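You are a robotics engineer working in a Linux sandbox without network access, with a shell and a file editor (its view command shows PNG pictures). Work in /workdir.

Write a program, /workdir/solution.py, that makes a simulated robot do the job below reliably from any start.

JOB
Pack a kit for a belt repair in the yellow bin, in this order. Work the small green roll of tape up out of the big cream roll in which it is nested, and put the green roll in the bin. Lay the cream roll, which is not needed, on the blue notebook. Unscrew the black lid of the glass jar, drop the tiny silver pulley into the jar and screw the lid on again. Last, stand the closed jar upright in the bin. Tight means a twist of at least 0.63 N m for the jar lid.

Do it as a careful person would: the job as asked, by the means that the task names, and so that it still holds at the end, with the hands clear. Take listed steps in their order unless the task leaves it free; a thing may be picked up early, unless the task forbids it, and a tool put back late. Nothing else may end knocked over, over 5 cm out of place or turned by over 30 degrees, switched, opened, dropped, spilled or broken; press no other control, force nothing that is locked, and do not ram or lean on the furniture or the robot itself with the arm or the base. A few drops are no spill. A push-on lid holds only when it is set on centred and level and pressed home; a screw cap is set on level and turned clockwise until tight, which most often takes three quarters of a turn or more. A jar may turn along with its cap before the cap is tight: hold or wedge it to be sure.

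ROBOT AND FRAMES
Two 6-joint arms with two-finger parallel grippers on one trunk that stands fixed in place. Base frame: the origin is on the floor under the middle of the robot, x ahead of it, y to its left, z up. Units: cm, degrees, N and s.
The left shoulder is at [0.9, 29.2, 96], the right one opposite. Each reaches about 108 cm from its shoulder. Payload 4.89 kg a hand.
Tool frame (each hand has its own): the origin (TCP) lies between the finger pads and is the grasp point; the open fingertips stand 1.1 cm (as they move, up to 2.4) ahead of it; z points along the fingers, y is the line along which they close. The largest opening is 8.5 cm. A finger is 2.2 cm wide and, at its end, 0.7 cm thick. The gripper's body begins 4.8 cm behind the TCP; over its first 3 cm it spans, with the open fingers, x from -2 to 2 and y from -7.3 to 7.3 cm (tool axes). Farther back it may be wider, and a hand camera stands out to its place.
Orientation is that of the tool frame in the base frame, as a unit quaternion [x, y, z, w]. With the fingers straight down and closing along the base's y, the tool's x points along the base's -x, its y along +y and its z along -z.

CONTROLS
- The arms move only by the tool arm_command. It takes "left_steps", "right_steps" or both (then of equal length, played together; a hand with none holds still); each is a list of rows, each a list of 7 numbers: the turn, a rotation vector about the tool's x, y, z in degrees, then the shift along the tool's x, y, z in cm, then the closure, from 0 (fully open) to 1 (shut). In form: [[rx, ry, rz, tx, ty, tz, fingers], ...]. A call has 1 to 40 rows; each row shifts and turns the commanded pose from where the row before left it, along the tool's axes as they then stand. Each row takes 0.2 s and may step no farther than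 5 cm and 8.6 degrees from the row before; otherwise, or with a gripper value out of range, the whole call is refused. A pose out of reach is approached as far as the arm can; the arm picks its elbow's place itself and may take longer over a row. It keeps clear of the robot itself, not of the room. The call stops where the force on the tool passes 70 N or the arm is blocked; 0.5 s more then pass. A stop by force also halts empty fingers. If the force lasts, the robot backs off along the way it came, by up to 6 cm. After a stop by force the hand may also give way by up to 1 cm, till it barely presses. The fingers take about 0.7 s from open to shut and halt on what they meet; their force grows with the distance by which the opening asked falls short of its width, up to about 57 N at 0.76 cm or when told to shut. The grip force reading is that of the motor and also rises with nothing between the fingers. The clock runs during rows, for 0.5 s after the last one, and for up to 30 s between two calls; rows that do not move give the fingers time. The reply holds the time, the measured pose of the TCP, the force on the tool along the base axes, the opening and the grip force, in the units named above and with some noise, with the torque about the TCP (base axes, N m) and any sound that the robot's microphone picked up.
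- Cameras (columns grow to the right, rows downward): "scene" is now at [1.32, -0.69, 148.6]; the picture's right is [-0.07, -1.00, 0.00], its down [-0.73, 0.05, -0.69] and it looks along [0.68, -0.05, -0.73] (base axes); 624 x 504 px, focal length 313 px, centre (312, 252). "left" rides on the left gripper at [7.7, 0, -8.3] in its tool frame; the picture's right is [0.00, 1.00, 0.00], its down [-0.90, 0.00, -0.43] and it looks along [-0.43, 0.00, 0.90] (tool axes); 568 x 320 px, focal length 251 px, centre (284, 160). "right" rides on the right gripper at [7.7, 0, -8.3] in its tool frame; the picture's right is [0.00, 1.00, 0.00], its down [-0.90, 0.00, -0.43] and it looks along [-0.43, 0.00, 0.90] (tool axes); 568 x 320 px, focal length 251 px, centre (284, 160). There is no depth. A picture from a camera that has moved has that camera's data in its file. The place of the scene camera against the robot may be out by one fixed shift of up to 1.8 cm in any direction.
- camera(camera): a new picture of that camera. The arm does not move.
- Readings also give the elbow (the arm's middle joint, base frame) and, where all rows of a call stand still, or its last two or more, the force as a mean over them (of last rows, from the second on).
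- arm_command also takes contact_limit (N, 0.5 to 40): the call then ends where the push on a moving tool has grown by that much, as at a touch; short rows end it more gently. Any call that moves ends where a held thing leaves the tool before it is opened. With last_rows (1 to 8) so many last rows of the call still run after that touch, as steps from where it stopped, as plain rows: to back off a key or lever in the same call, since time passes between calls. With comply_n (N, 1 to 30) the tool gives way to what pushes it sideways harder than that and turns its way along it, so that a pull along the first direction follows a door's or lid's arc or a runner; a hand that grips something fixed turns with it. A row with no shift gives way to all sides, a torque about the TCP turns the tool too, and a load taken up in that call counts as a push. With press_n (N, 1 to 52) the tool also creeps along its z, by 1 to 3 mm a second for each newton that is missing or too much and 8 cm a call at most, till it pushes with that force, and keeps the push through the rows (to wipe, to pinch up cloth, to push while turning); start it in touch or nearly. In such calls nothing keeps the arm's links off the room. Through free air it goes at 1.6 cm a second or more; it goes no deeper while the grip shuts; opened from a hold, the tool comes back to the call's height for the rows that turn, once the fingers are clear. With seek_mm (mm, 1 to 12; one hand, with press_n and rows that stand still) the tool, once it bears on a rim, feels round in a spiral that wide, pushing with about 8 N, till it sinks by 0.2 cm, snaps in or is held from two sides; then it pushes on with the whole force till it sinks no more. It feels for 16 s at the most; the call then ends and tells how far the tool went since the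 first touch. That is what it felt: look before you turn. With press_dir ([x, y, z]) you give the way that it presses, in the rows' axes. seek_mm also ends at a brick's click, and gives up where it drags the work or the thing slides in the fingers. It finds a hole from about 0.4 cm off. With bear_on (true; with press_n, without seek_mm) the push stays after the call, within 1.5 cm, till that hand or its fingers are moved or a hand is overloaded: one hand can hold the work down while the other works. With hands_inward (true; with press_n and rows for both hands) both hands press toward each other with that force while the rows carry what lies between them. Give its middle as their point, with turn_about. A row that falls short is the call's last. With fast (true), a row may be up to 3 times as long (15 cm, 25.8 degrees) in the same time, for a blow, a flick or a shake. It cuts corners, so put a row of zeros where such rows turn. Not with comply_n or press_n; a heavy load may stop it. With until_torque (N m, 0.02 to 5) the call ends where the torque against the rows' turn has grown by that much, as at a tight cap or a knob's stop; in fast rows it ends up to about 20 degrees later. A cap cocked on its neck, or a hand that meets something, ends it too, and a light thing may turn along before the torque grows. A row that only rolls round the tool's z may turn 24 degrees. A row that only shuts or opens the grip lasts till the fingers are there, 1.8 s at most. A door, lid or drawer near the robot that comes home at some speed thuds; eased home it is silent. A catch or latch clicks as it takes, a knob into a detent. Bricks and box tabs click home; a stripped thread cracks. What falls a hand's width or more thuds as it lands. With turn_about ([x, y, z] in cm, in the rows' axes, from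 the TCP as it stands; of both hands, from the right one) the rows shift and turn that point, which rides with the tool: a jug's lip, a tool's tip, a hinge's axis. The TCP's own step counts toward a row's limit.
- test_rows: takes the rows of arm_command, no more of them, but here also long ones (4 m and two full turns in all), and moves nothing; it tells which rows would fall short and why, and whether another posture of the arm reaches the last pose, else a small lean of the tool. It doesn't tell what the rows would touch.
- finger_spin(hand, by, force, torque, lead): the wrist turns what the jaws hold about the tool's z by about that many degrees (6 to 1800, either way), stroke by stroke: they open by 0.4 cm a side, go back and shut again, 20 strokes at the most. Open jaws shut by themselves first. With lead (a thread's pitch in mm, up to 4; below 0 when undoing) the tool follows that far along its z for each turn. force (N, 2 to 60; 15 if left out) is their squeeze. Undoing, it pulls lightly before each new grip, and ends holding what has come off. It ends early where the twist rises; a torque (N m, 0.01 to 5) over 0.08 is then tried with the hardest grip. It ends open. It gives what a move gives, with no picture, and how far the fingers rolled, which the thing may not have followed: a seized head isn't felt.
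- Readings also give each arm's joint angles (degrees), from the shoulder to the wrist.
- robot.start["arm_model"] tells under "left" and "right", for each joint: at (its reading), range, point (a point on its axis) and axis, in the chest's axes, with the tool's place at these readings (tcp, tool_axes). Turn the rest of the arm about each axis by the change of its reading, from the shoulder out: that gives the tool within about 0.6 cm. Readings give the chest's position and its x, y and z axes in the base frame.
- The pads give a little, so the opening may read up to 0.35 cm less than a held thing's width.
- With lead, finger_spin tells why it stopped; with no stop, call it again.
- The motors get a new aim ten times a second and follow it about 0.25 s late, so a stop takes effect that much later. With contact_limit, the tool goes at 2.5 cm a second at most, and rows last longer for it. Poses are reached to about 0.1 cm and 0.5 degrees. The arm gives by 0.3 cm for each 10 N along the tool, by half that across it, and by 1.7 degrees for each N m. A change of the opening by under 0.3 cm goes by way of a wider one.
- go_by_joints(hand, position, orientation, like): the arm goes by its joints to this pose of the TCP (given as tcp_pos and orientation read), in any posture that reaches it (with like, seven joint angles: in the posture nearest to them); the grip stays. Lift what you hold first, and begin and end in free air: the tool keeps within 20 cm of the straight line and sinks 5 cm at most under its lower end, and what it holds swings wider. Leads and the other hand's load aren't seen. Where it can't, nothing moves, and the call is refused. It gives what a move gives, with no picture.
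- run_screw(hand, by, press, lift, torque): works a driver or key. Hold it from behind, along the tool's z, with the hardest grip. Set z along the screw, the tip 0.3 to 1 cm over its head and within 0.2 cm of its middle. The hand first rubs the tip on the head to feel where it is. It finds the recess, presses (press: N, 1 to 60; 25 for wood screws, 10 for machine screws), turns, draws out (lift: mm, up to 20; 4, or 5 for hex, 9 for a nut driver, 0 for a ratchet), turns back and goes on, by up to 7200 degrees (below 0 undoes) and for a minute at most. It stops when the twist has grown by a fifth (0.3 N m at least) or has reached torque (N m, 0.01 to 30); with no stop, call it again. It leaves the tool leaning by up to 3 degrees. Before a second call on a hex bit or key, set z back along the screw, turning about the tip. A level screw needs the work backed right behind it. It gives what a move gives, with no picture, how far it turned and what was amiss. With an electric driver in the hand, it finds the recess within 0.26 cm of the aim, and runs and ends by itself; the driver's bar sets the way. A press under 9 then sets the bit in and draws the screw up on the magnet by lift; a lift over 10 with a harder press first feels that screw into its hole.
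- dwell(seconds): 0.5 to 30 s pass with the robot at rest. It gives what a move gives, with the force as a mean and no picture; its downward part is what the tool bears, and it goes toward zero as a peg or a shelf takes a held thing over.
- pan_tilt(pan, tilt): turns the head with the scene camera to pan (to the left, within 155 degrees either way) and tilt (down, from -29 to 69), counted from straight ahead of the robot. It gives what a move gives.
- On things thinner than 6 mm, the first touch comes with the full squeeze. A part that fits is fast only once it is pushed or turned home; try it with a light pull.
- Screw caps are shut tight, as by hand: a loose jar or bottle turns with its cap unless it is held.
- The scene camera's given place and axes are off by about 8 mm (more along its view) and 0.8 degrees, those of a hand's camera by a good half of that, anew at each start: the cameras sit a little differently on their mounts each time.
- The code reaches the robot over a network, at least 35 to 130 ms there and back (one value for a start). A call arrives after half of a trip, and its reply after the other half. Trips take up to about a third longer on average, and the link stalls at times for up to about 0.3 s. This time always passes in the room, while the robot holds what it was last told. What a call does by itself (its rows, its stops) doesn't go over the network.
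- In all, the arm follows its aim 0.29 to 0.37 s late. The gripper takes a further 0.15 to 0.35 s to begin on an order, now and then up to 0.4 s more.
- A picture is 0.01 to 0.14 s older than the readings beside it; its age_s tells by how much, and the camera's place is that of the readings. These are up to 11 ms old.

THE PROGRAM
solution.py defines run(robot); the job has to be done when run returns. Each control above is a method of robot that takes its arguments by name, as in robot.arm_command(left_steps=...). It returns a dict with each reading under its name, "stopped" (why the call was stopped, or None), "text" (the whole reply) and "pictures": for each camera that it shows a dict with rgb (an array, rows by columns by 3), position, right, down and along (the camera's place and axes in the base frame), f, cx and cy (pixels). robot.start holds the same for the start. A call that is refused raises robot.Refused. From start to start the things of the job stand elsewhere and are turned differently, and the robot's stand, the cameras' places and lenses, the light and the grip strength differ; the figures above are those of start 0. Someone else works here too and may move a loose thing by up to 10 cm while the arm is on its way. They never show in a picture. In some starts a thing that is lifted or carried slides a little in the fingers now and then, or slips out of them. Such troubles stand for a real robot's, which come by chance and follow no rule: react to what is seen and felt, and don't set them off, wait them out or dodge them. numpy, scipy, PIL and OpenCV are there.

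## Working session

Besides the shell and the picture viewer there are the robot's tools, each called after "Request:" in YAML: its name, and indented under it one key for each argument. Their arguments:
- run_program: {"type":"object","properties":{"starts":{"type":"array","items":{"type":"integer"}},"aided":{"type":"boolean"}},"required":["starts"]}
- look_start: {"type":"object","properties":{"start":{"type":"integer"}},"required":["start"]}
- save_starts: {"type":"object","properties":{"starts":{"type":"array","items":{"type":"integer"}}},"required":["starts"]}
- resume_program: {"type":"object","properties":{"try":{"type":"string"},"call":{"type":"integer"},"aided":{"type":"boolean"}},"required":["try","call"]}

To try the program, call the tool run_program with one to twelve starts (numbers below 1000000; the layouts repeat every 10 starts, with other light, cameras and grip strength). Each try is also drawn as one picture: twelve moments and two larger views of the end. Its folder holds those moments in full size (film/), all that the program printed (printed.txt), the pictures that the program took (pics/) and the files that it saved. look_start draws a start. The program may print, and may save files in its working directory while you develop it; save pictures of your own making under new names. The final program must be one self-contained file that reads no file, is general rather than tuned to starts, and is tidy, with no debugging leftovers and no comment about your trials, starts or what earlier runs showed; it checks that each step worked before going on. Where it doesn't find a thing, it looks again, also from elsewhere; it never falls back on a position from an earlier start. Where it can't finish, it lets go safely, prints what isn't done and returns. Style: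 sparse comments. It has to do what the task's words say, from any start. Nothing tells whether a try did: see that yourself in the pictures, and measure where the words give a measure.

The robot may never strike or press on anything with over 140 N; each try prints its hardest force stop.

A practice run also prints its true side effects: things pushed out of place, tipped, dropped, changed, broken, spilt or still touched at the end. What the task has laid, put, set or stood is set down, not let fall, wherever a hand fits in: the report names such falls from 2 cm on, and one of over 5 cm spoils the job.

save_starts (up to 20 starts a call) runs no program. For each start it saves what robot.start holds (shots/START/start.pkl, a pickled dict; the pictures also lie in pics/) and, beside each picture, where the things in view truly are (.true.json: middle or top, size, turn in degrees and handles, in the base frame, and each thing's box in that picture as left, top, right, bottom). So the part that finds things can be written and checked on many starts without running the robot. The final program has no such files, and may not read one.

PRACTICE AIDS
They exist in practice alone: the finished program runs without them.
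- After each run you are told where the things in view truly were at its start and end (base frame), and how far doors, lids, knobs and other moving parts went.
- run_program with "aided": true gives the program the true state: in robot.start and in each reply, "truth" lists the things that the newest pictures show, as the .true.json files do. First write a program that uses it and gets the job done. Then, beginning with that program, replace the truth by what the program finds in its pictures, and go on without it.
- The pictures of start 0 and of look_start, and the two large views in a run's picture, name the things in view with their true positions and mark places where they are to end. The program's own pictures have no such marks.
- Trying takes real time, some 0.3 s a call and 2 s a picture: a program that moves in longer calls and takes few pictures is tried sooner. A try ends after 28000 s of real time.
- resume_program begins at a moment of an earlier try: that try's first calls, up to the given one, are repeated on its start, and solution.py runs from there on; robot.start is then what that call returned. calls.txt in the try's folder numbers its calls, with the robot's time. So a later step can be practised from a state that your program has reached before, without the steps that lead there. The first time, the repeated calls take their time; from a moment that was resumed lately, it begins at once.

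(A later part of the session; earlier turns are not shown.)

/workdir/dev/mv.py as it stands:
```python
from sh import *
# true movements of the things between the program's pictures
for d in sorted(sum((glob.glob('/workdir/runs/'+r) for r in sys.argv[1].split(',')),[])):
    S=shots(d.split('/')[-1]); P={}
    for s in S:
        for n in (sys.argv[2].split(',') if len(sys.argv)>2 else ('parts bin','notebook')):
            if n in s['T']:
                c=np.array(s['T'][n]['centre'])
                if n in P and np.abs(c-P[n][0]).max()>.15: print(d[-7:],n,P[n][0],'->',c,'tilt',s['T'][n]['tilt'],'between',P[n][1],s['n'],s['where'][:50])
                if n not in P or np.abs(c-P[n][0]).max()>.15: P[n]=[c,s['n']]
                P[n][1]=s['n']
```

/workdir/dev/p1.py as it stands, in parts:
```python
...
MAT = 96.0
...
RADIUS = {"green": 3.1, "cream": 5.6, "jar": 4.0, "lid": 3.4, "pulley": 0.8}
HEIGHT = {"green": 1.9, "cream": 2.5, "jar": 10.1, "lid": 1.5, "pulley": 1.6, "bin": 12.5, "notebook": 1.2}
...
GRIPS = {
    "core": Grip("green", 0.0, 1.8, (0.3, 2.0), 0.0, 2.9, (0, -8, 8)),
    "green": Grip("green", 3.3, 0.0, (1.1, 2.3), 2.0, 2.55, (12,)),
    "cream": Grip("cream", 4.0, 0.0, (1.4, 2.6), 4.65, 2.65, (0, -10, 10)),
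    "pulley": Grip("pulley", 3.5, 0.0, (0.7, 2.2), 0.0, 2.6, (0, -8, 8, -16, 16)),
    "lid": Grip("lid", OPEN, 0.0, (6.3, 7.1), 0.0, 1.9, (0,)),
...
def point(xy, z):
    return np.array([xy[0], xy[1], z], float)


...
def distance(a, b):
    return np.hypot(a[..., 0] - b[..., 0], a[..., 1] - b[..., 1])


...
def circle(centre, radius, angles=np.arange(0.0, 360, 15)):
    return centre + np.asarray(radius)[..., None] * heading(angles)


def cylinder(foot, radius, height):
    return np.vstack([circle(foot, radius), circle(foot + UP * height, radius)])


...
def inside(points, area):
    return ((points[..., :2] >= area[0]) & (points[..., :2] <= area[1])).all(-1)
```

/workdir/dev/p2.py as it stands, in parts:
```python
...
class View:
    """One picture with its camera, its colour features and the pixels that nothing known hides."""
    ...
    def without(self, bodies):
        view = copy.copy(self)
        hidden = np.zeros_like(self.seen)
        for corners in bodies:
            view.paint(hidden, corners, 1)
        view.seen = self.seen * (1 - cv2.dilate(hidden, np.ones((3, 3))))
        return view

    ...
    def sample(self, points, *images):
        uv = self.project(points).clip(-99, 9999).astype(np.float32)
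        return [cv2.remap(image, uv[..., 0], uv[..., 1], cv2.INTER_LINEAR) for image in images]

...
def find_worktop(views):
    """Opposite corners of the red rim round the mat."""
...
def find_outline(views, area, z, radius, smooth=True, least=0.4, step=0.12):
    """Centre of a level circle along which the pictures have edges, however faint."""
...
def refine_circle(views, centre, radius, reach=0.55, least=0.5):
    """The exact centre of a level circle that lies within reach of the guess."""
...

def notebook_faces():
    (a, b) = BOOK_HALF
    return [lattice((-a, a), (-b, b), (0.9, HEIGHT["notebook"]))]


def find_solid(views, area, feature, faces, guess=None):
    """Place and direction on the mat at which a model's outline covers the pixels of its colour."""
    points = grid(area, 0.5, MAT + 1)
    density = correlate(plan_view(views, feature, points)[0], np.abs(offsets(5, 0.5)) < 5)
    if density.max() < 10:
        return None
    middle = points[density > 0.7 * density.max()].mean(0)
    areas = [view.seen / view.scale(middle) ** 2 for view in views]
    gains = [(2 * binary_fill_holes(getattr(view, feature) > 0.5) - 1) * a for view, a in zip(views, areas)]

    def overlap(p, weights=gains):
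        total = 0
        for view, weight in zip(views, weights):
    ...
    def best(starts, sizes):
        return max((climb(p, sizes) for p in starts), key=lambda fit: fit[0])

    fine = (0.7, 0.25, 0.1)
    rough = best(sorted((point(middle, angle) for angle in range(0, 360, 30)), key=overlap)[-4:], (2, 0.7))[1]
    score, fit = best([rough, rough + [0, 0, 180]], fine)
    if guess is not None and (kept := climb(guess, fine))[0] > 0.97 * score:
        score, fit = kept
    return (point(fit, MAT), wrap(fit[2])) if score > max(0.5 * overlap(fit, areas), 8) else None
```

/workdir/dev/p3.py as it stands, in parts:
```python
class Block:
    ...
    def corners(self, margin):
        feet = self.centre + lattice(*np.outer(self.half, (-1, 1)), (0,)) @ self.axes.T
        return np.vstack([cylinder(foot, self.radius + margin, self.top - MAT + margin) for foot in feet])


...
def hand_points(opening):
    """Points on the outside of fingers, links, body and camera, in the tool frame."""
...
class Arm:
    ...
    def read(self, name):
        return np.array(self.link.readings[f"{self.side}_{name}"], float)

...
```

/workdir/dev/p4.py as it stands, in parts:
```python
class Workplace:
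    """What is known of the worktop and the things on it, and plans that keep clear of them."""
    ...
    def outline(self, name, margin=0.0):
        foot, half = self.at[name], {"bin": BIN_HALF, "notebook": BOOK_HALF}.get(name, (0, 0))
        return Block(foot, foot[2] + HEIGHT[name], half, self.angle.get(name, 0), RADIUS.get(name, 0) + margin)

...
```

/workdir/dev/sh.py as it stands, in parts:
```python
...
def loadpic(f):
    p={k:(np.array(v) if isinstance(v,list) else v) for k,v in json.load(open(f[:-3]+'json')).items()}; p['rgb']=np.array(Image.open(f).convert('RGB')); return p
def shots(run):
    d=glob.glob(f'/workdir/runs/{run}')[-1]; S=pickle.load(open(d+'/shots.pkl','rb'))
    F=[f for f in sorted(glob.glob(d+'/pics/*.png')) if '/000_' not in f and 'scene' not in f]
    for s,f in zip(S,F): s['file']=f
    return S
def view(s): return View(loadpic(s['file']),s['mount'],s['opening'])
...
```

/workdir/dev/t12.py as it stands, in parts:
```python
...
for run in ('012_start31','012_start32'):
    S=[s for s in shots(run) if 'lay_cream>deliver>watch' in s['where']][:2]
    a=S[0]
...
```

View /workdir/v/m.png

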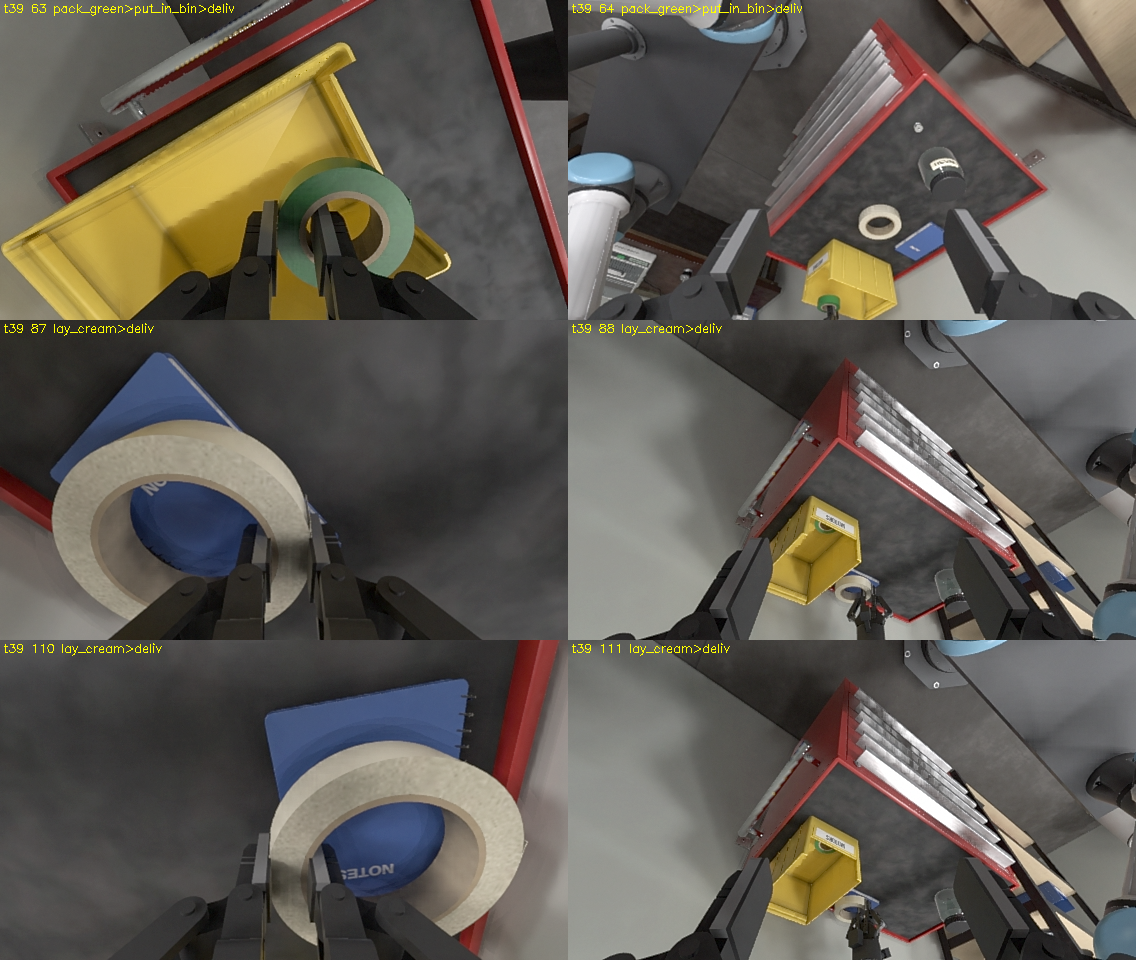

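```bash
cd /workdir/dev; cat > t19.py <<'E'
from sh import *
rng=np.random.default_rng(0)
src=open('p2.py').read(); src=src[src.index('def find_solid'):].replace("    return (point(fit","    global INFO; INFO=(score,overlap(fit,areas),density.max())\n    return (point(fit").replace("if density.max() < 10:","if density.max() < 0:")
exec(src)
for d in sorted(glob.glob('/workdir/runs/01[2-5]*')):
    run=d.split('/')[-1]
    A=[s for s in shots(run) if 'lay_cream>deliver>watch' in s['where']]
    for k in range(0,min(len(A),4),2):
        S=A[k:k+2]; a=S[0]; name=GRIPS[a['load']].thing
        lp=a['foot_at']+cylinder(np.zeros(3),RADIUS[name],HEIGHT[name])@a['axes']
        load=a['place']+lp@a['axes'].T; hand=a['place']+hand_points(a['opening'])@a['axes'].T
        W=Workplace(a['top']); W.at=a['at']; W.angle=a['angle']
        V=[view(S[0]).without([load]),view(S[1]).without([load,hand])]
        tall=[W.outline(n).corners(0.3) for n in ('bin','jar')]
        t=np.array(a['T']['notebook']['centre']); out=''
        for VV in (V,V[:1],[v.without(tall) for v in V]):
            r=find_solid(VV,a['top'],'blue',notebook_faces(),point(a['at']['notebook'],a['angle']['notebook']))
            out+=' | %5s %5.1f %5.1f %4.0f'%('None' if r is None else '%.1f'%distance(r[0],t),*INFO)
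        print(run,out)
E
python3 t19.py
```

```text
012_start31  |   0.7  49.9  62.7   99 |   0.6  15.1  17.8   55 |   0.7  49.9  62.7   99
012_start31  |   0.7  51.0  61.3   95 |   0.7  16.4  17.2   56 |   0.7  51.0  61.3   95
012_start32  |   0.1  38.2  54.7  116 |   0.0  18.6  23.3   59 |   0.1  38.2  54.7  116
012_start32  |   0.1  40.1  49.8  117 |   0.0  19.8  22.3   58 |   0.1  40.1  49.8  117
013_start31  |   0.7  47.7  58.6   99 |   0.7  13.4  14.5   48 |   0.7  47.7  58.6   99
013_start32  |   0.2  37.7  51.6  117 |   0.1  17.9  21.3   58 |   0.2  37.5  51.4  117
013_start32  |   0.2  74.2  89.3  133 |   0.0  24.0  25.0   89 |   0.2  74.2  89.3  133
014_start30  |   0.1  86.6 119.4  227 |   0.0  31.2  41.3  119 |   0.1  86.6 119.4  227
014_start32  |   0.1  37.8  53.2  121 |   0.1  18.1  22.0   56 |   0.1  37.8  53.2  121
014_start33  |   0.3  37.0  57.3  170 |   0.7  11.6  14.0   46 |   0.3  37.0  57.3  170
014_start34  |   0.7  46.8  76.8  152 |   0.1  27.8  34.3  101 |   0.4  55.2  68.0  152
014_start35  |   0.2  64.3  98.4  129 |   0.5  23.7  32.1   97 |   0.2  64.3  98.4  129
015_start36  |   0.2 101.2 115.2  212 |   0.1  36.9  40.8  143 |   0.2  92.6 104.5  183
015_start37  |   0.3  44.7  56.1  122 |   0.1  24.3  29.7   82 |   0.3  40.9  50.0  120
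015_start38  |   0.5  34.4  39.8   83 |   0.1  15.3  18.8   64 |   0.2  33.5  42.5   83
015_start39  |  None  -1.9   4.3   35 |   0.1  19.2  23.2   57 |   0.3  17.6  24.9   60
015_start39  |  None   4.4  67.5  112 |   0.2  29.4  36.6  112 |   0.3  28.1  40.1  112
015_start40  |   0.1  80.1  92.4  199 |   0.1  38.4  42.3  114 |   0.1  80.1  92.4  199
015_start41  |   0.8  46.3  56.8  106 |   0.7  14.7  15.8   44 |   0.8  46.3  56.8  106
015_start42  |   0.1  44.1  54.8  130 |   0.1  20.3  22.7   57 |   0.1  44.1  54.8  130
015_start43  |   0.6  37.7  54.7  176 |   0.7  11.0  12.8   45 |   0.6  37.7  54.7  176
015_start44  |   0.8  46.9  76.1  153 |   0.2  25.6  34.3  100 |   0.2  55.4  68.2  153
015_start45  |   0.4  35.3  49.3  118 |   0.0  16.5  18.9   44 |   0.4  35.3  49.3  118
```

```bash
cd /workdir; sed -n '/take_stock/,/TROUBLE/p' runs/015_start37/log.txt | cut -c1-170 | head -70; echo; grep -B14 -A6 "REFUSED" runs/015_start36/log.txt | cut -c1-330
```

```text
26 59s take_stock>look_down>travel l [ 53.35   6.28 126.28] F [0.1, 0.1, 0.1] w 8.51 g 0.1  
27 take_stock>look_down PIC left
28 62s take_stock>look_down>travel l [ 62.21   9.46 126.16] F [0.3, -0.7, 0.1] w 8.51 g 0.1  
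29 take_stock>look_down PIC left
30 66s take_stock>look_down>travel>park l [ 30.51  18.02 136.2 ] F [0.2, -0.1, -0.2] w 8.51 g 0.0  
31 68s take_stock>look_down>travel>park l [ 30.38  33.32 136.25] F [0.2, -0.1, -0.8] w 8.51 g 0.0  
32 70s take_stock>look_down>travel r [ 31.3  -34.25 136.23] F [0.6, -0.4, 0.1] w 8.51 g 0.1  
33 73s take_stock>look_down>travel r [ 55.48 -23.49 126.21] F [0.2, -0.9, -0.4] w 8.51 g 0.1  
34 take_stock>look_down PIC right
35 76s take_stock>look_down>travel r [ 68.26 -25.63 126.38] F [0.0, 0.1, -0.1] w 8.51 g 0.1  
36 take_stock>look_down PIC right
      find bin  [ 60.47 -23.07  96.  ] err [-0.03 -0.17] 
      find notebook  [71.96  2.22 96.  ] err [-0.44 -0.08] 
      find cream  [52.   -0.65 96.  ] err [-0.   -0.05] 
      find green  [52.   -0.65 96.  ] err [-0.   -0.05] 
      find jar  None  [60.2, 19.2, 100.9]
37 82s take_stock>locate>look_down>travel r [ 53.43   2.37 122.3 ] F [-0.2, -0.3, 0.4] w 8.51 g 0.1  
38 take_stock>locate>look_down PIC right
      find bin  [ 60.5  -23.32  96.  ] err [ 0.   -0.42] 
      find notebook  [71.82  2.26 96.  ] err [-0.58 -0.04] 
      find cream  [52.  -0.5 96. ] err [-0.   0.1] 
      find jar  None  [60.2, 19.2, 100.9]
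39 86s take_stock>locate>look_down>travel r [ 69.32   4.54 121.45] F [0.8, 0.2, -0.1] w 8.51 g 0.0  
40 take_stock>locate>look_down PIC right
      find bin  [ 60.15 -23.37  96.  ] err [-0.35 -0.47] 
      find notebook  [72.09  2.19 96.  ] err [-0.31 -0.11] 
      find cream  [52.15 -0.8  96.  ] err [ 0.15 -0.2 ] 
      find jar  None  [60.2, 19.2, 100.9]
41 90s take_stock>locate>look_down>travel r [ 68.33 -14.86 122.37] F [0.2, -0.5, -0.8] w 8.51 g 0.0  
42 take_stock>locate>look_down PIC right
      find bin  [ 60.35 -22.94  96.  ] err [-0.15 -0.04] 
      find notebook  [72.25  2.22 96.  ] err [-0.15 -0.08] 
      find cream  [51.85 -0.65 96.  ] err [-0.15 -0.05] 
      find jar  None  [60.2, 19.2, 100.9]
43 95s take_stock>locate>look_down>travel r [ 58.37 -12.81 122.33] F [-0.1, 0.7, -0.2] w 8.51 g 0.1  
44 take_stock>locate>look_down PIC right
      find bin  [ 60.57 -23.06  96.  ] err [ 0.07 -0.16] 
      find notebook  [72.12  2.44 96.  ] err [-0.28  0.14] 
      find cream  [51.85 -0.5  96.  ] err [-0.15  0.1 ] 
      find jar  None  [60.2, 19.2, 100.9]
45 99s take_stock>locate>look_down>travel r [ 59.21 -28.06 122.26] F [-0.2, -1.0, -0.4] w 8.51 g 0.0  
46 take_stock>locate>look_down PIC right
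      find bin  [ 60.6  -22.95  96.  ] err [ 0.1  -0.05] 
      find notebook  [72.35  2.35 96.  ] err [-0.05  0.05] 
      find cream  [51.85 -0.65 96.  ] err [-0.15 -0.05] 
      find jar  None  [60.2, 19.2, 100.9]
47 104s take_stock>locate>look_down>travel r [ 71.32 -33.68 122.39] F [0.3, -0.3, 0.4] w 8.51 g 0.1  
48 take_stock>locate>look_down PIC right
      find bin  [ 60.55 -22.91  96.  ] err [ 0.05 -0.01] 
      find notebook  None  [72.4, 2.3, 96.6]
      find cream  None  [52.0, -0.6, 97.2]
      find jar  None  [60.2, 19.2, 100.9]
TROUBLE the jar is not in sight
50 111s take_stock>look_down>travel>park r [ 31.17 -34.23 136.04] F [0.1, 0.1, -0.4] w 8.51 g 0.2  
51 112s take_stock>look_down>travel>park r [ 31.28 -34.45 136.14] F [-0.2, 0.4, 0.2] w 8.51 g 0.0  
52 115s take_stock>look_down>travel l [ 30.4   17.61 136.26] F [-0.5, -0.1, 0.4] w 8.51 g 0.0  
53 118s take_stock>look_down>travel l [ 54.74   6.21 126.26] F [0.1, 0.5, 0.6] w 8.51 g 0.1  
54 take_stock>look_down PIC left
55 121s take_stock>look_down>travel l [ 63.77  12.1  126.38] F [-1.1, -0.1, -0.3] w 8.51 g 0.1  
56 take_stock>look_down PIC left
57 125s take_stock>look_down>travel>park l [ 30.4   17.75 136.17] F [-0.8, 0.7, -0.8] w 8.51 g 0.0  
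58 127s take_stock>look_down>travel>park l [ 30.46  33.52 136.13] F [0.4, -0.8, 0.5] w 8.51 g 0.0  
59 129s take_stock>look_down>travel r [ 31.32 -34.45 136.17] F [-0.6, 0.3, -1.3] w 8.51 g 0.0  
60 133s take_stock>look_down>travel r [ 57.03 -23.83 126.28] F [-0.6, 0.0, 0.0] w 8.51 g 0.0  
61 take_stock>look_down PIC right
62 135s take_stock>look_down>travel r [ 66.91 -25.91 126.23] F [0.5, -0.5, 0.4] w 8.51 g 0.1  
63 take_stock>look_down PIC right
      find bin  [ 60.47 -23.07  96.  ] err [-0.03 -0.17] 
      find notebook  [72.08  2.3  96.  ] err [-0.32  0.  ] 
      find cream  [51.85 -0.65 96.  ] err [-0.15 -0.05] 

154 410s drop_pulley>withdraw>rise l [ 50.7   15.54 112.95] F [0.3, 0.1, -0.8] w 2.26 g 0.1  
155 412s drop_pulley>withdraw>fingers l [ 50.7   15.54 112.94] F [-0.3, -0.5, 0.0] w 8.51 g 0.1  
156 415s drop_pulley>sees_pulley_in_jar>look_down>travel l [ 56.24  12.37 116.35] F [0.1, -0.4, -1.1] w 8.51 g 0.0  
157 drop_pulley>sees_pulley_in_jar>look_down PIC left
158 417s close_jar>hold_jar>locate>look_down>travel l [ 56.24  12.37 122.36] F [-0.8, 0.0, 0.3] w 8.51 g 0.0  
159 close_jar>hold_jar>locate>look_down PIC left
      lid [61.4, 26.4, 96.7] [96.0, 97.5] tilt 0 yaw -158.0 jar [51.1, 15.4, 100.9] 10.0
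      find bin  [ 67.53 -10.81  96.  ] err [ 0.13 -0.31] 
      find notebook  [71.25 14.65 96.  ] err [ 0.15 -0.05] 
      find cream  [70.9 14.8 97.2] err [-0.2  0.2] 
      find jar  [51.13 15.47 96.  ] err [0.03 0.07] 
160 422s close_jar>hold_jar>park l [ 31.17  33.39 136.15] F [-0.2, -0.3, 0.1] w 8.51 g 0.1  
161 424s close_jar>hold_jar>park l [ 31.27  34.36 136.16] F [-0.3, 0.5, -0.5] w 8.51 g 0.1  
TROUBLE go_by_joints was refused: it found no way there; nothing moved
162 close_jar>hold_jar>swing REFUSED go_by_joints was refused: it found no way there; nothing moved
163 424s close_jar>hold_jar>release_jar>fingers r [ 30.87 -33.91 136.2 ] F [0.6, 0.1, -0.6] w 8.53 g 0.1  
164 425s close_jar>hold_jar>release_jar>swing r [ 30.86 -33.91 136.2 ] F [0.5, 0.0, -0.2] w 8.53 g 0.1  
165 427s close_jar>hold_jar>locate>look_down>travel l [ 31.26  33.35 136.18] F [-0.1, 0.8, -0.5] w 8.51 g 0.0  
166 431s close_jar>hold_jar>locate>look_down>travel l [ 56.14  12.46 122.23] F [0.0, -0.9, 0.5] w 8.51 g 0.0  
167 close_jar>hold_jar>locate>look_down PIC left
      lid [61.4, 26.4, 96.7] [96.0, 97.5] tilt 0 yaw -158.0 jar [51.1, 15.4, 100.9] 10.0
```

```bash
cd /workdir; grep -B12 -A1 "TROUBLE the fingers missed" runs/015_start37/log.txt runs/015_start45/log.txt | cut -c17-220; cd dev; python3 mv.py '015_start37,015_start45' 'belt pulley,masking tape' | cut -c1-200
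```

```text
/log.txt-166 drop_pulley>locate>look_down PIC left
/log.txt-      find bin  [ 60.72 -23.74  96.  ] err [ 0.12 -0.54] 
/log.txt-      find notebook  [72.23  2.52 96.  ] err [-0.17  0.22] 
/log.txt-      find cream  [71.95  2.2  97.2 ] err [-0.15  0.1 ] 
/log.txt-      find pulley  [49.1 16.1 96. ] err [0. 0.] 
/log.txt-167 423s drop_pulley>take>travel l [ 49.13  16.21 117.13] F [-1.2, 0.1, 0.3] w 8.52 g 0.0  
/log.txt-168 drop_pulley>take PIC left
/log.txt-      find pulley near [49. 16. 96.] err [-0.1 -0.1] 
/log.txt-169 424s drop_pulley>take>close_in>fingers l [ 49.13  16.21 117.13] F [0.4, -0.3, 0.8] w 3.46 g 0.0  
/log.txt-170 432s drop_pulley>take>close_in>feel_to l [ 49.05  16.02 101.01] F [-0.8, -0.3, 0.0] w 3.46 g 0.1  
/log.txt-171 435s drop_pulley>take>close_in l [49.09 15.95 98.64] F [-0.8, -0.3, 0.0] w 3.46 g 0.0  
/log.txt-172 437s drop_pulley>take>fingers l [49.09 15.95 98.64] F [-0.5, -0.7, -0.5] w 0.0 g 41.6  
/log.txt:TROUBLE the fingers missed the pulley
/log.txt-173 438s recover>withdraw>let_go>fingers l [49.09 15.95 98.64] F [-0.1, -1.3, 0.7] w 3.48 g 0.1  

/log.txt-      find bin  [ 65.44 -30.51  96.  ] err [-0.16 -0.31] 
/log.txt-      find notebook  [79.78 -4.63 96.  ] err [-0.32  0.07] 
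/log.txt-      find jar  None  [65.3, 20.4, 100.9]
/log.txt-      find cream  [65.65 -5.75 96.  ] err [-0.05  0.05] 
/log.txt-89 224s lay_cream>take>travel r [ 67.36 -10.1  113.03] F [-0.6, -0.5, 0.6] w 8.53 g 0.2  
/log.txt-90 lay_cream>take PIC right
/log.txt-      find cream near [65.55 -5.7  96.  ] err [-0.15  0.1 ] 
/log.txt-91 225s lay_cream>take>close_in>fingers r [ 67.35 -10.1  113.04] F [0.6, 0.1, -1.1] w 3.97 g 0.2  
/log.txt-92 231s lay_cream>take>close_in>feel_to r [ 67.03 -10.09 101.13] F [-0.1, 0.1, -0.3] w 3.97 g 0.0  
/log.txt-93 233s lay_cream>take>close_in>settle r [ 67.13 -10.1  101.15] F [0.6, 1.3, -0.8] w 3.97 g 0.0  
/log.txt-94 236s lay_cream>take>close_in r [ 67.15 -10.11  98.71] F [-0.8, -0.2, 0.0] w 3.97 g 0.1  
/log.txt-95 238s lay_cream>take>fingers r [ 67.15 -10.11  98.72] F [-0.2, -0.2, 0.6] w 0.0 g 36.3  
/log.txt:TROUBLE the fingers missed the cream
/log.txt-96 239s recover>withdraw>let_go>fingers r [ 67.15 -10.11  98.72] F [0.0, 1.0, -0.6] w 3.98 g 0.1  
start37 masking tape [52.  -0.6 97.2] -> [72.   2.3 99.6] tilt 0 between 103 112 lay_cream>deliver>watch
start37 masking tape [72.   2.3 99.6] -> [72.1  2.1 98.4] tilt 0 between 113 120 lay_cream>sees_cream_on_notebook>locate>look_down
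start37 belt pulley [49.1 16.1 96.8] -> [55.9 20.3 96.8] tilt 0 between 168 178 drop_pulley>locate>look_down
start37 belt pulley [55.9 20.3 96.8] -> [46.4  6.1 97.2] tilt 0 between 182 195 drop_pulley>sees_pulley_in_jar>look_down
start37 belt pulley [46.4  6.1 97.2] -> [ 55.1 -23.4  97.6] tilt 91 between 228 236 pack_jar>locate>look_down
start45 masking tape [65.4 -6.1 97.2] -> [65.7 -5.8 97.2] tilt 0 between 76 86 lay_cream>locate>look_down
start45 masking tape [65.7 -5.8 97.2] -> [59.6 -8.1 97.2] tilt 0 between 90 100 lay_cream>locate>look_down
start45 masking tape [59.6 -8.1 97.2] -> [79.7 -4.6 99.7] tilt 0 between 104 112 lay_cream>deliver>watch
start45 masking tape [79.7 -4.6 99.7] -> [80.5 -4.7 98.4] tilt 0 between 113 120 lay_cream>sees_cream_on_notebook>locate>look_down
start45 belt pulley [69.8  8.8 96.8] -> [55.6 12.7 97.2] tilt 0 between 167 180 drop_pulley>sees_pulley_in_jar>look_down
start45 belt pulley [55.6 12.7 97.2] -> [ 67.4 -30.  110.7] tilt 0 between 212 221 pack_jar>put_in_bin>deliver>watch
start45 belt pulley [ 67.4 -30.  110.7] -> [ 67.4 -30.2  97.6] tilt 0 between 222 229 pack_jar>put_in_bin>locate>look_down
```

```bash
cd /workdir/dev; cat > t20.py <<'E'
from sh import *
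from multiprocessing import Pool
LAST={}
_peak=peak
def peak(score,points,area,least):
    LAST['s'],LAST['p']=np.where(inside(points,area),np.nan_to_num(score,nan=-1.),-1),points
    return _peak(score,points,area,least)
def test(V,s):
    t=np.array(s['T']['wash jar']['centre']); z=MAT+HEIGHT['jar']; c=point(t,z)
    find_outline(V,s['top']+[[5],[-5]],z,RADIUS['lid'])
    d=distance(LAST['p'],t); sc=LAST['s']; near=np.where(d<1.0,sc,-1); i=np.unravel_index(near.argmax(),d.shape); g=LAST['p'][i]
    true,false=near.max(),sc[d>2].max()
    r=refine_circle(V,g,RADIUS['lid'],least=0); rs=LAST['s'].max()
    return true,false,rs,distance(r,t) if r is not None else 9
def job(d):
    run=d.split('/')[-1]; out=[]
    S=[s for s in shots(run) if 'wash jar' in s['T'] and s['top'] is not None]
    K=[s for s in S if s['where']=='take_stock>look_down'][:4]
    if len(K)==4: out.append((run,'stock',0,0,*test([view(s) for s in K],K[-1])))
    for s in S:
        if not re.search('take_stock|pack_green|lay_cream|open_jar',s['where']) or 'look_down' not in s['where']: continue
        v=view(s); c=point(s['T']['wash jar']['centre'],MAT+10.1)
        if v.sample(circle(c,3.6)[None],v.seen)[0].mean()<.8: continue
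        out.append((run,s['n'],distance(v.origin,c),v.origin[2]-c[2],*test([v],s)))
    return out
with Pool(4) as p: R=sum(p.map(job,sorted(glob.glob('/workdir/runs/01[45]*'))),[])
pickle.dump(R,open('/tmp/t20.pkl','wb'))
for r in R:
    if r[1]=='stock' or r[4]<.45 or r[6]<.45 or r[5]>r[4]-.1: print(r[0],r[1],' '.join('%.2f'%x for x in r[2:]))
print(len(R))
E
nproc; time python3 t20.py
```

```text
2multiprocessing.pool.RemoteTraceback: 
"""
Traceback (most recent call last):
  File "/workdir/dev/t20.py", line 19, in job
    if len(K)==4: out.append((run,'stock',0,0,*test([view(s) for s in K],K[-1])))
                                               ~~~~^^^^^^^^^^^^^^^^^^^^^^^^^^^^
  File "/workdir/dev/t20.py", line 11, in test
    d=distance(LAST['p'],t); sc=LAST['s']; near=np.where(d<1.0,sc,-1); i=np.unravel_index(near.argmax(),d.shape); g=LAST['p'][i]
               ~~~~^^^^^
KeyError: 'p'
"""

The above exception was the direct cause of the following exception:

Traceback (most recent call last):
  File "/workdir/dev/t20.py", line 26, in <module>
    with Pool(4) as p: R=sum(p.map(job,sorted(glob.glob('/workdir/runs/01[45]*'))),[])
                             ~~~~~^^^^^^^^^^^^^^^^^^^^^^^^^^^^^^^^^^^^^^^^^^^^^^^^
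KeyError: 'p'

real	0m4.141s
user	0m6.203s
sys	0m0.935s
```

```bash
cd /workdir/dev; sed -i "1s/.*/exec(open('sh.py').read().split('if __name__')[0])/; s/Pool(4)/Pool(2)/" t20.py; time python3 t20.py
```

```text
014_start30 stock 0.00 0.00 0.49 0.40 0.58 0.03
014_start30 27 15.59 29.52 0.35 0.36 0.55 0.15
014_start30 116 0.28 19.49 0.44 0.19 0.91 0.09
014_start32 stock 0.00 0.00 0.62 0.12 0.79 0.04
014_start33 stock 0.00 0.00 0.53 0.15 0.68 0.12
014_start33 130 0.46 20.13 0.38 0.25 0.79 0.06
014_start34 stock 0.00 0.00 0.57 0.24 0.71 0.02
014_start34 120 0.39 20.12 0.37 0.21 0.83 0.03
014_start35 stock 0.00 0.00 0.43 0.17 0.65 0.04
014_start35 126 0.31 20.96 0.42 0.21 0.87 0.03
015_start36 stock 0.00 0.00 0.31 0.17 0.48 0.01
015_start36 27 10.09 30.17 0.41 0.26 0.54 0.32
015_start36 29 7.82 30.11 0.27 0.34 0.58 0.19
015_start36 90 19.39 26.19 0.39 0.23 0.63 0.04
015_start36 111 0.17 20.18 0.38 0.18 0.93 0.10
015_start37 stock 0.00 0.00 0.45 0.34 0.59 0.03
015_start37 29 12.24 30.96 0.39 0.22 0.67 0.05
015_start37 40 16.15 26.02 0.40 0.34 0.73 0.17
015_start38 stock 0.00 0.00 0.49 0.11 0.65 0.10
015_start38 102 0.30 20.77 0.44 0.25 0.80 0.10
015_start39 stock 0.00 0.00 0.42 0.10 0.63 0.13
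015_start39 29 5.76 30.29 0.39 0.18 0.76 0.16
015_start40 stock 0.00 0.00 0.35 0.09 0.71 0.10
015_start40 27 8.95 29.52 0.35 0.28 0.71 0.10
015_start40 107 0.53 19.59 0.41 0.18 0.92 0.06
015_start41 stock 0.00 0.00 0.57 0.17 0.76 0.04
015_start41 108 0.14 19.89 0.32 0.21 0.82 0.09
015_start42 stock 0.00 0.00 0.55 0.13 0.78 0.10
015_start42 104 0.27 19.34 0.38 0.21 0.84 0.10
015_start43 stock 0.00 0.00 0.51 0.17 0.70 0.07
015_start43 129 0.18 20.07 0.31 0.21 0.92 0.11
015_start44 stock 0.00 0.00 0.51 0.18 0.71 0.07
015_start44 121 0.18 19.41 0.32 0.21 0.86 0.11
015_start45 stock 0.00 0.00 0.49 0.16 0.70 0.06
015_start45 144 0.64 20.65 0.36 0.21 0.81 0.06
90
real	0m16.722s
user	0m29.349s
sys	0m1.243s
```

```bash
cd /workdir/dev; cat > t21.py <<'E'
exec(open('sh.py').read().split('if __name__')[0])
from multiprocessing import Pool
from scipy.ndimage import maximum_filter
LAST={}
_peak=peak
def peak(score,points,area,least):
    LAST['s'],LAST['p']=np.where(inside(points,area),np.nan_to_num(score,nan=-1.),-1),points
    return _peak(score,points,area,least)
def test(V,s,name):
    t=np.array(s['T'][name]['centre']); z=MAT+(10.1 if name=='wash jar' else 1.5)
    find_outline(V,s['top']+[[5],[-5]],z,RADIUS['lid'])
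    sc,P=LAST['s'],LAST['p']; m=(maximum_filter(sc,15)==sc)&(sc>.1); out=[]
    for k in np.argsort(-sc[m])[:5]:
        r=refine_circle(V,P[m][k],RADIUS['lid'],least=-1); out.append((sc[m][k],LAST['s'].max(),distance(r,t),*r[:2]))
    return out
def job(d):
    run=d.split('/')[-1]; out=[]
    S=[s for s in shots(run) if 'wash jar' in s['T'] and s['top'] is not None]
    K=[s for s in S if s['where']=='take_stock>look_down'][:4]
    if len(K)==4: out.append((run,'stock','jar',1,test([view(s) for s in K],K[-1],'wash jar')))
    for s in S:
        if 'look_down' not in s['where'] or 'calibrate' in s['where']: continue
        lid=s['T']['jar lid']['centre']; name='wash jar' if lid[2]>100 else 'jar lid'
        if s['T']['wash jar']['centre'][2]>101.1 or s['T']['wash jar']['tilt']: continue
        v=view(s); c=point(lid,lid[2]+.75)
        out.append((run,s['n'],name[-3:],v.sample(circle(c,3.6)[None],v.seen)[0].mean(),test([v],s,name)))
    return out
with Pool(2) as p: R=sum(p.map(job,sorted(glob.glob('/workdir/runs/01[45]*'))),[])
pickle.dump(R,open('/tmp/t21.pkl','wb'))
E
time python3 t21.py; cat > t22.py <<'E'
import pickle, numpy as np, cv2
from PIL import Image
R=pickle.load(open('/tmp/t21.pkl','rb'))
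im=np.full((500,1000,3),255,np.uint8)
for run,n,name,vis,C in R:
    for c in C:
        x0=500*(name=='lid'); col=(0,150,0) if c[2]<.6 and vis>.8 else (0,0,255) if c[2]<.6 else (255,0,0)
        cv2.circle(im,(int(x0+c[0]*500),int(500-c[1]*500)),2,col,-1)
        if c[2]>.6 and c[0]+c[1]>.8: print('false',run,n,name,'vis %.2f'%vis,np.round(c,2))
    if vis>.8 and not any(c[2]<.6 and c[0]+c[1]>.9 for c in C): print('weak',run,n,name,np.round(C[:2],2).tolist())
for k in range(1,10):
    cv2.line(im,(0,k*50),(1000,k*50),(220,220,220)); cv2.line(im,(k*50,0),(k*50,500),(220,220,220)); cv2.line(im,(500+k*50,0),(500+k*50,500),(220,220,220))
cv2.line(im,(500,0),(500,500),(0,0,0)); Image.fromarray(im).save('/workdir/v/m.png')
E
python3 t22.py
```

```text
false 014_start30 27 jar vis 1.00 [ 0.36  0.44 13.27 42.15  9.09]
false 014_start32 130 lid vis 0.47 [ 0.52  0.51 12.46 45.15  3.94]
false 014_start35 149 lid vis 1.00 [ 0.41  0.45 19.03 51.91 13.19]
false 014_start35 167 lid vis 1.00 [ 0.5   0.44 19.59 52.06 10.8 ]
weak 015_start36 stock jar [[0.31, 0.48, 0.01, 57.39, 28.29], [0.17, 0.15, 41.07, 50.51, -12.19]]
weak 015_start36 29 jar [[0.34, 0.2, 16.53, 52.11, 12.64], [0.27, 0.58, 0.19, 57.46, 28.12]]
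false 015_start36 183 lid vis 1.00 [ 0.36  0.45 14.42 51.45 15.96]
false 015_start37 54 jar vis 0.50 [ 0.3   0.57  0.8  59.61 18.65]
false 015_start42 135 lid vis 0.58 [ 0.5   0.43 12.03 45.55  3.99]
false 015_start42 153 lid vis 1.00 [ 0.43  0.37 14.94 44.6   0.18]
real	0m53.289s
user	1m38.146s
sys	0m4.047s
```

View /workdir/v/m.png

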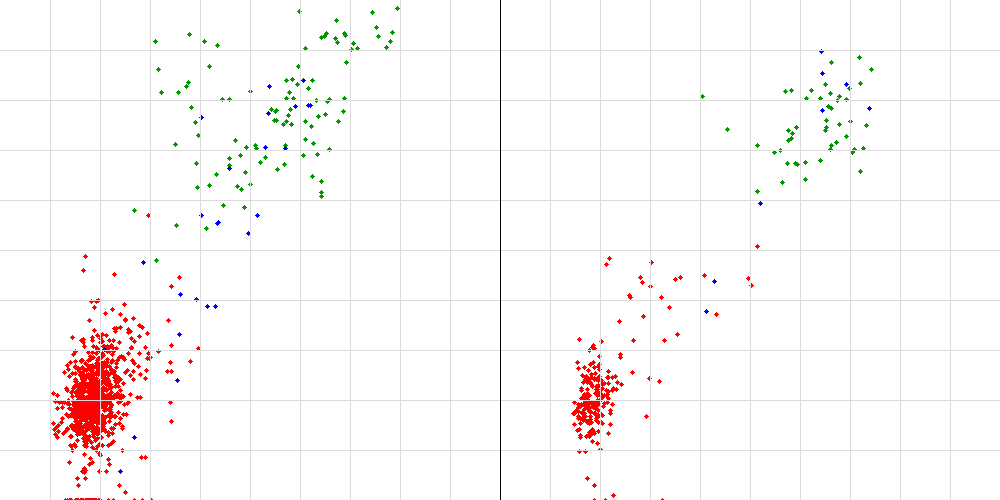

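```bash
cd /workdir/dev; cat > t23.py <<'E'
exec(open('sh.py').read().split('if __name__')[0])
for d in sorted(glob.glob('/workdir/runs/01[45]*')):
    run=d.split('/')[-1]; S=shots(run); seen=[]
    for s in S:
        if s['top'] is not None and (not seen or (s['top']!=seen[-1]).any()): seen.append(s['top'])
    print(run,[t.mean(0) for t in seen])
E
python3 t23.py; python3 sh.py 015_start37 'take_stock>look_down' 4 1 2
```

```text
014_start30 [array([41.2, 10.5]), array([61., -0.])]
014_start32 [array([59.8, -0.6]), array([61.3,  0.3])]
014_start33 [array([65.8,  5.4]), array([66.4,  5.1])]
014_start34 [array([60.7,  4.8]), array([61.3,  5.1])]
014_start35 [array([66.4, -5.7]), array([66.4, -5.1])]
015_start36 [array([65.2,  5.1]), array([66.4,  5.1])]
015_start37 [array([59.8, -9.6]), array([61.3, -9.9])]
015_start38 [array([60.1, -4.8]), array([61.3, -4.8])]
015_start39 [array([65.5,  4.8]), array([66.4,  5.1])]
015_start40 [array([60.7,  0.3]), array([61.3, -0. ])]
015_start41 [array([ 60.4, -10.2]), array([ 61.3, -10.2])]
015_start42 [array([59.8, -0. ]), array([61.3,  0.3])]
015_start43 [array([64.9,  5.1]), array([66.4,  5.1])]
015_start44 [array([61. ,  6.3]), array([61.3,  5.1])]
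015_start45 [array([64.9, -5.7]), array([66.1, -4.8])]
```

View /workdir/v/m.png

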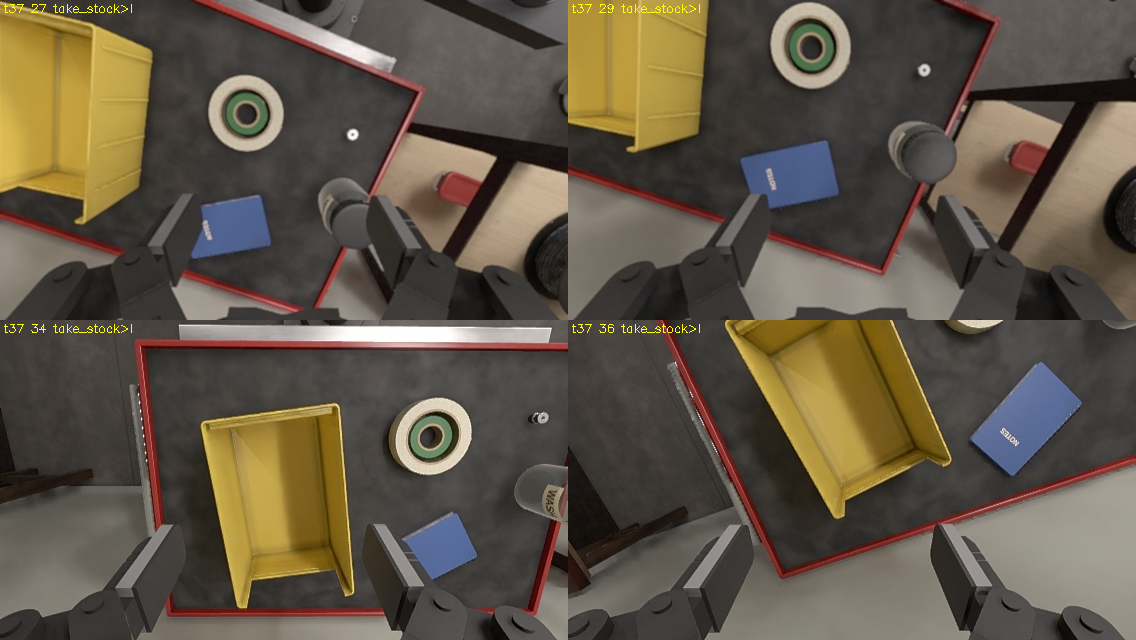

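```bash
cd /workdir/dev; ls ../shots | wc -l; cat > t24.py <<'E'
exec(open('sh.py').read().split('if __name__')[0])
TRUE={0:(61.2,0),1:(61.3,-10.2),2:(61.3,.2),3:(66.4,5.1),4:(61.3,5.1),5:(66.3,-5),6:(66.4,5.1),7:(61.3,-10),8:(61.3,-4.8),9:(66.4,5.1)}
LAST={}
_peak=peak
def peak(score,points,area,least):
    LAST['s'],LAST['p']=np.where(inside(points,area),np.nan_to_num(score,nan=-1.),-1),points
    return _peak(score,points,area,least)
D={}
for d in glob.glob('/workdir/runs/*')+glob.glob('/workdir/shots/*'):
    if glob.glob(d+'/pics/000_scene.png'): D[int(re.findall(r'\d+$',d)[0])]=d
for n,d in sorted(D.items()):
    V=[View(loadpic(d+'/pics/000_scene.png'))]+[View(loadpic(d+'/pics/000_%s.png'%s),opening=8.5) for s in('left','right')]
    top=find_worktop(V); t=np.array(TRUE[n%10]); dd=distance(LAST['p'],t)
    print(n,None if top is None else top.mean(0)-t,'true %.2f false %.2f'%(LAST['s'][dd<3].max(),LAST['s'][dd>5].max()))
E
python3 t24.py; python3 - <<'E'
from PIL import Image
import numpy as np
d='/workdir/runs/014_start30/pics/000_'
a=Image.new('RGB',(624+568,640)); a.paste(Image.open(d+'scene.png'),(0,0)); a.paste(Image.open(d+'left.png'),(624,0)); a.paste(Image.open(d+'right.png'),(624,320)); a.save('/workdir/v/m.png')
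E
```

```text
20
0 [-1.7 -0.6] true 0.76 false 0.56
1 [-0.6  0.3] true 0.97 false 0.69
2 [-0.6 -0.5] true 0.71 false 0.54
3 [-1.5 -0.9] true 0.77 false 0.56
4 [0.  0.3] true 0.78 false 0.56
5 [-1.4 -0.7] true 0.66 false 0.51
6 [-0.6 -0.3] true 0.74 false 0.64
7 [-0.6 -0.5] true 0.83 false 0.71
8 [-1.2  0.3] true 0.79 false 0.58
9 [-1.2 -0. ] true 0.90 false 0.65
10 [-0.2  0.3] true 0.97 false 0.73
11 [0.  0.6] true 0.56 false 0.49
12 [-0.6 -0.2] true 0.90 false 0.67
13 [ 0. -0.] true 0.76 false 0.62
14 [-0.9  0.3] true 0.71 false 0.55
15 [-1.1 -0.7] true 0.79 false 0.64
16 [-0.3 -0. ] true 0.75 false 0.54
17 [-0.6  0.4] true 0.64 false 0.53
18 [-1.2 -0.6] true 0.71 false 0.62
19 [-1.5 -0.3] true 0.89 false 0.68
20 [-0.8 -0.6] true 0.61 false 0.51
21 [-0.3 -0. ] true 0.93 false 0.66
22 [-0.3 -0.2] true 0.89 false 0.71
23 [-0.9 -0.3] true 0.84 false 0.60
24 [-0.3  0.3] true 0.81 false 0.59
25 [-0.5  0.2] true 0.87 false 0.66
26 [-0.6  0.3] true 0.64 false 0.50
27 [-1.5  1.3] true 0.58 false 0.54
28 [ 0.  -1.2] true 0.75 false 0.60
29 [-0.9 -0.3] true 1.01 false 0.72
30 [-20.   10.5] true 0.41 false 0.49
31 [0.  0.6] true 1.04 false 0.73
32 [-1.5 -0.8] true 0.76 false 0.61
33 [-0.6  0.3] true 0.70 false 0.55
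34 [-0.6 -0.3] true 0.61 false 0.53
35 [ 0.1 -0.7] true 0.54 false 0.47
36 [-1.2 -0. ] true 0.73 false 0.57
37 [-1.5  0.4] true 0.73 false 0.54
38 [-1.2 -0. ] true 0.81 false 0.64
39 [-0.9 -0.3] true 0.68 false 0.56
40 [-0.5  0.3] true 0.61 false 0.52
41 [-0.9 -0. ] true 0.67 false 0.55
42 [-1.5 -0.2] true 0.75 false 0.58
43 [-1.5 -0. ] true 0.89 false 0.63
44 [-0.3  1.2] true 0.81 false 0.58
45 [-1.4 -0.7] true 0.69 false 0.62
```

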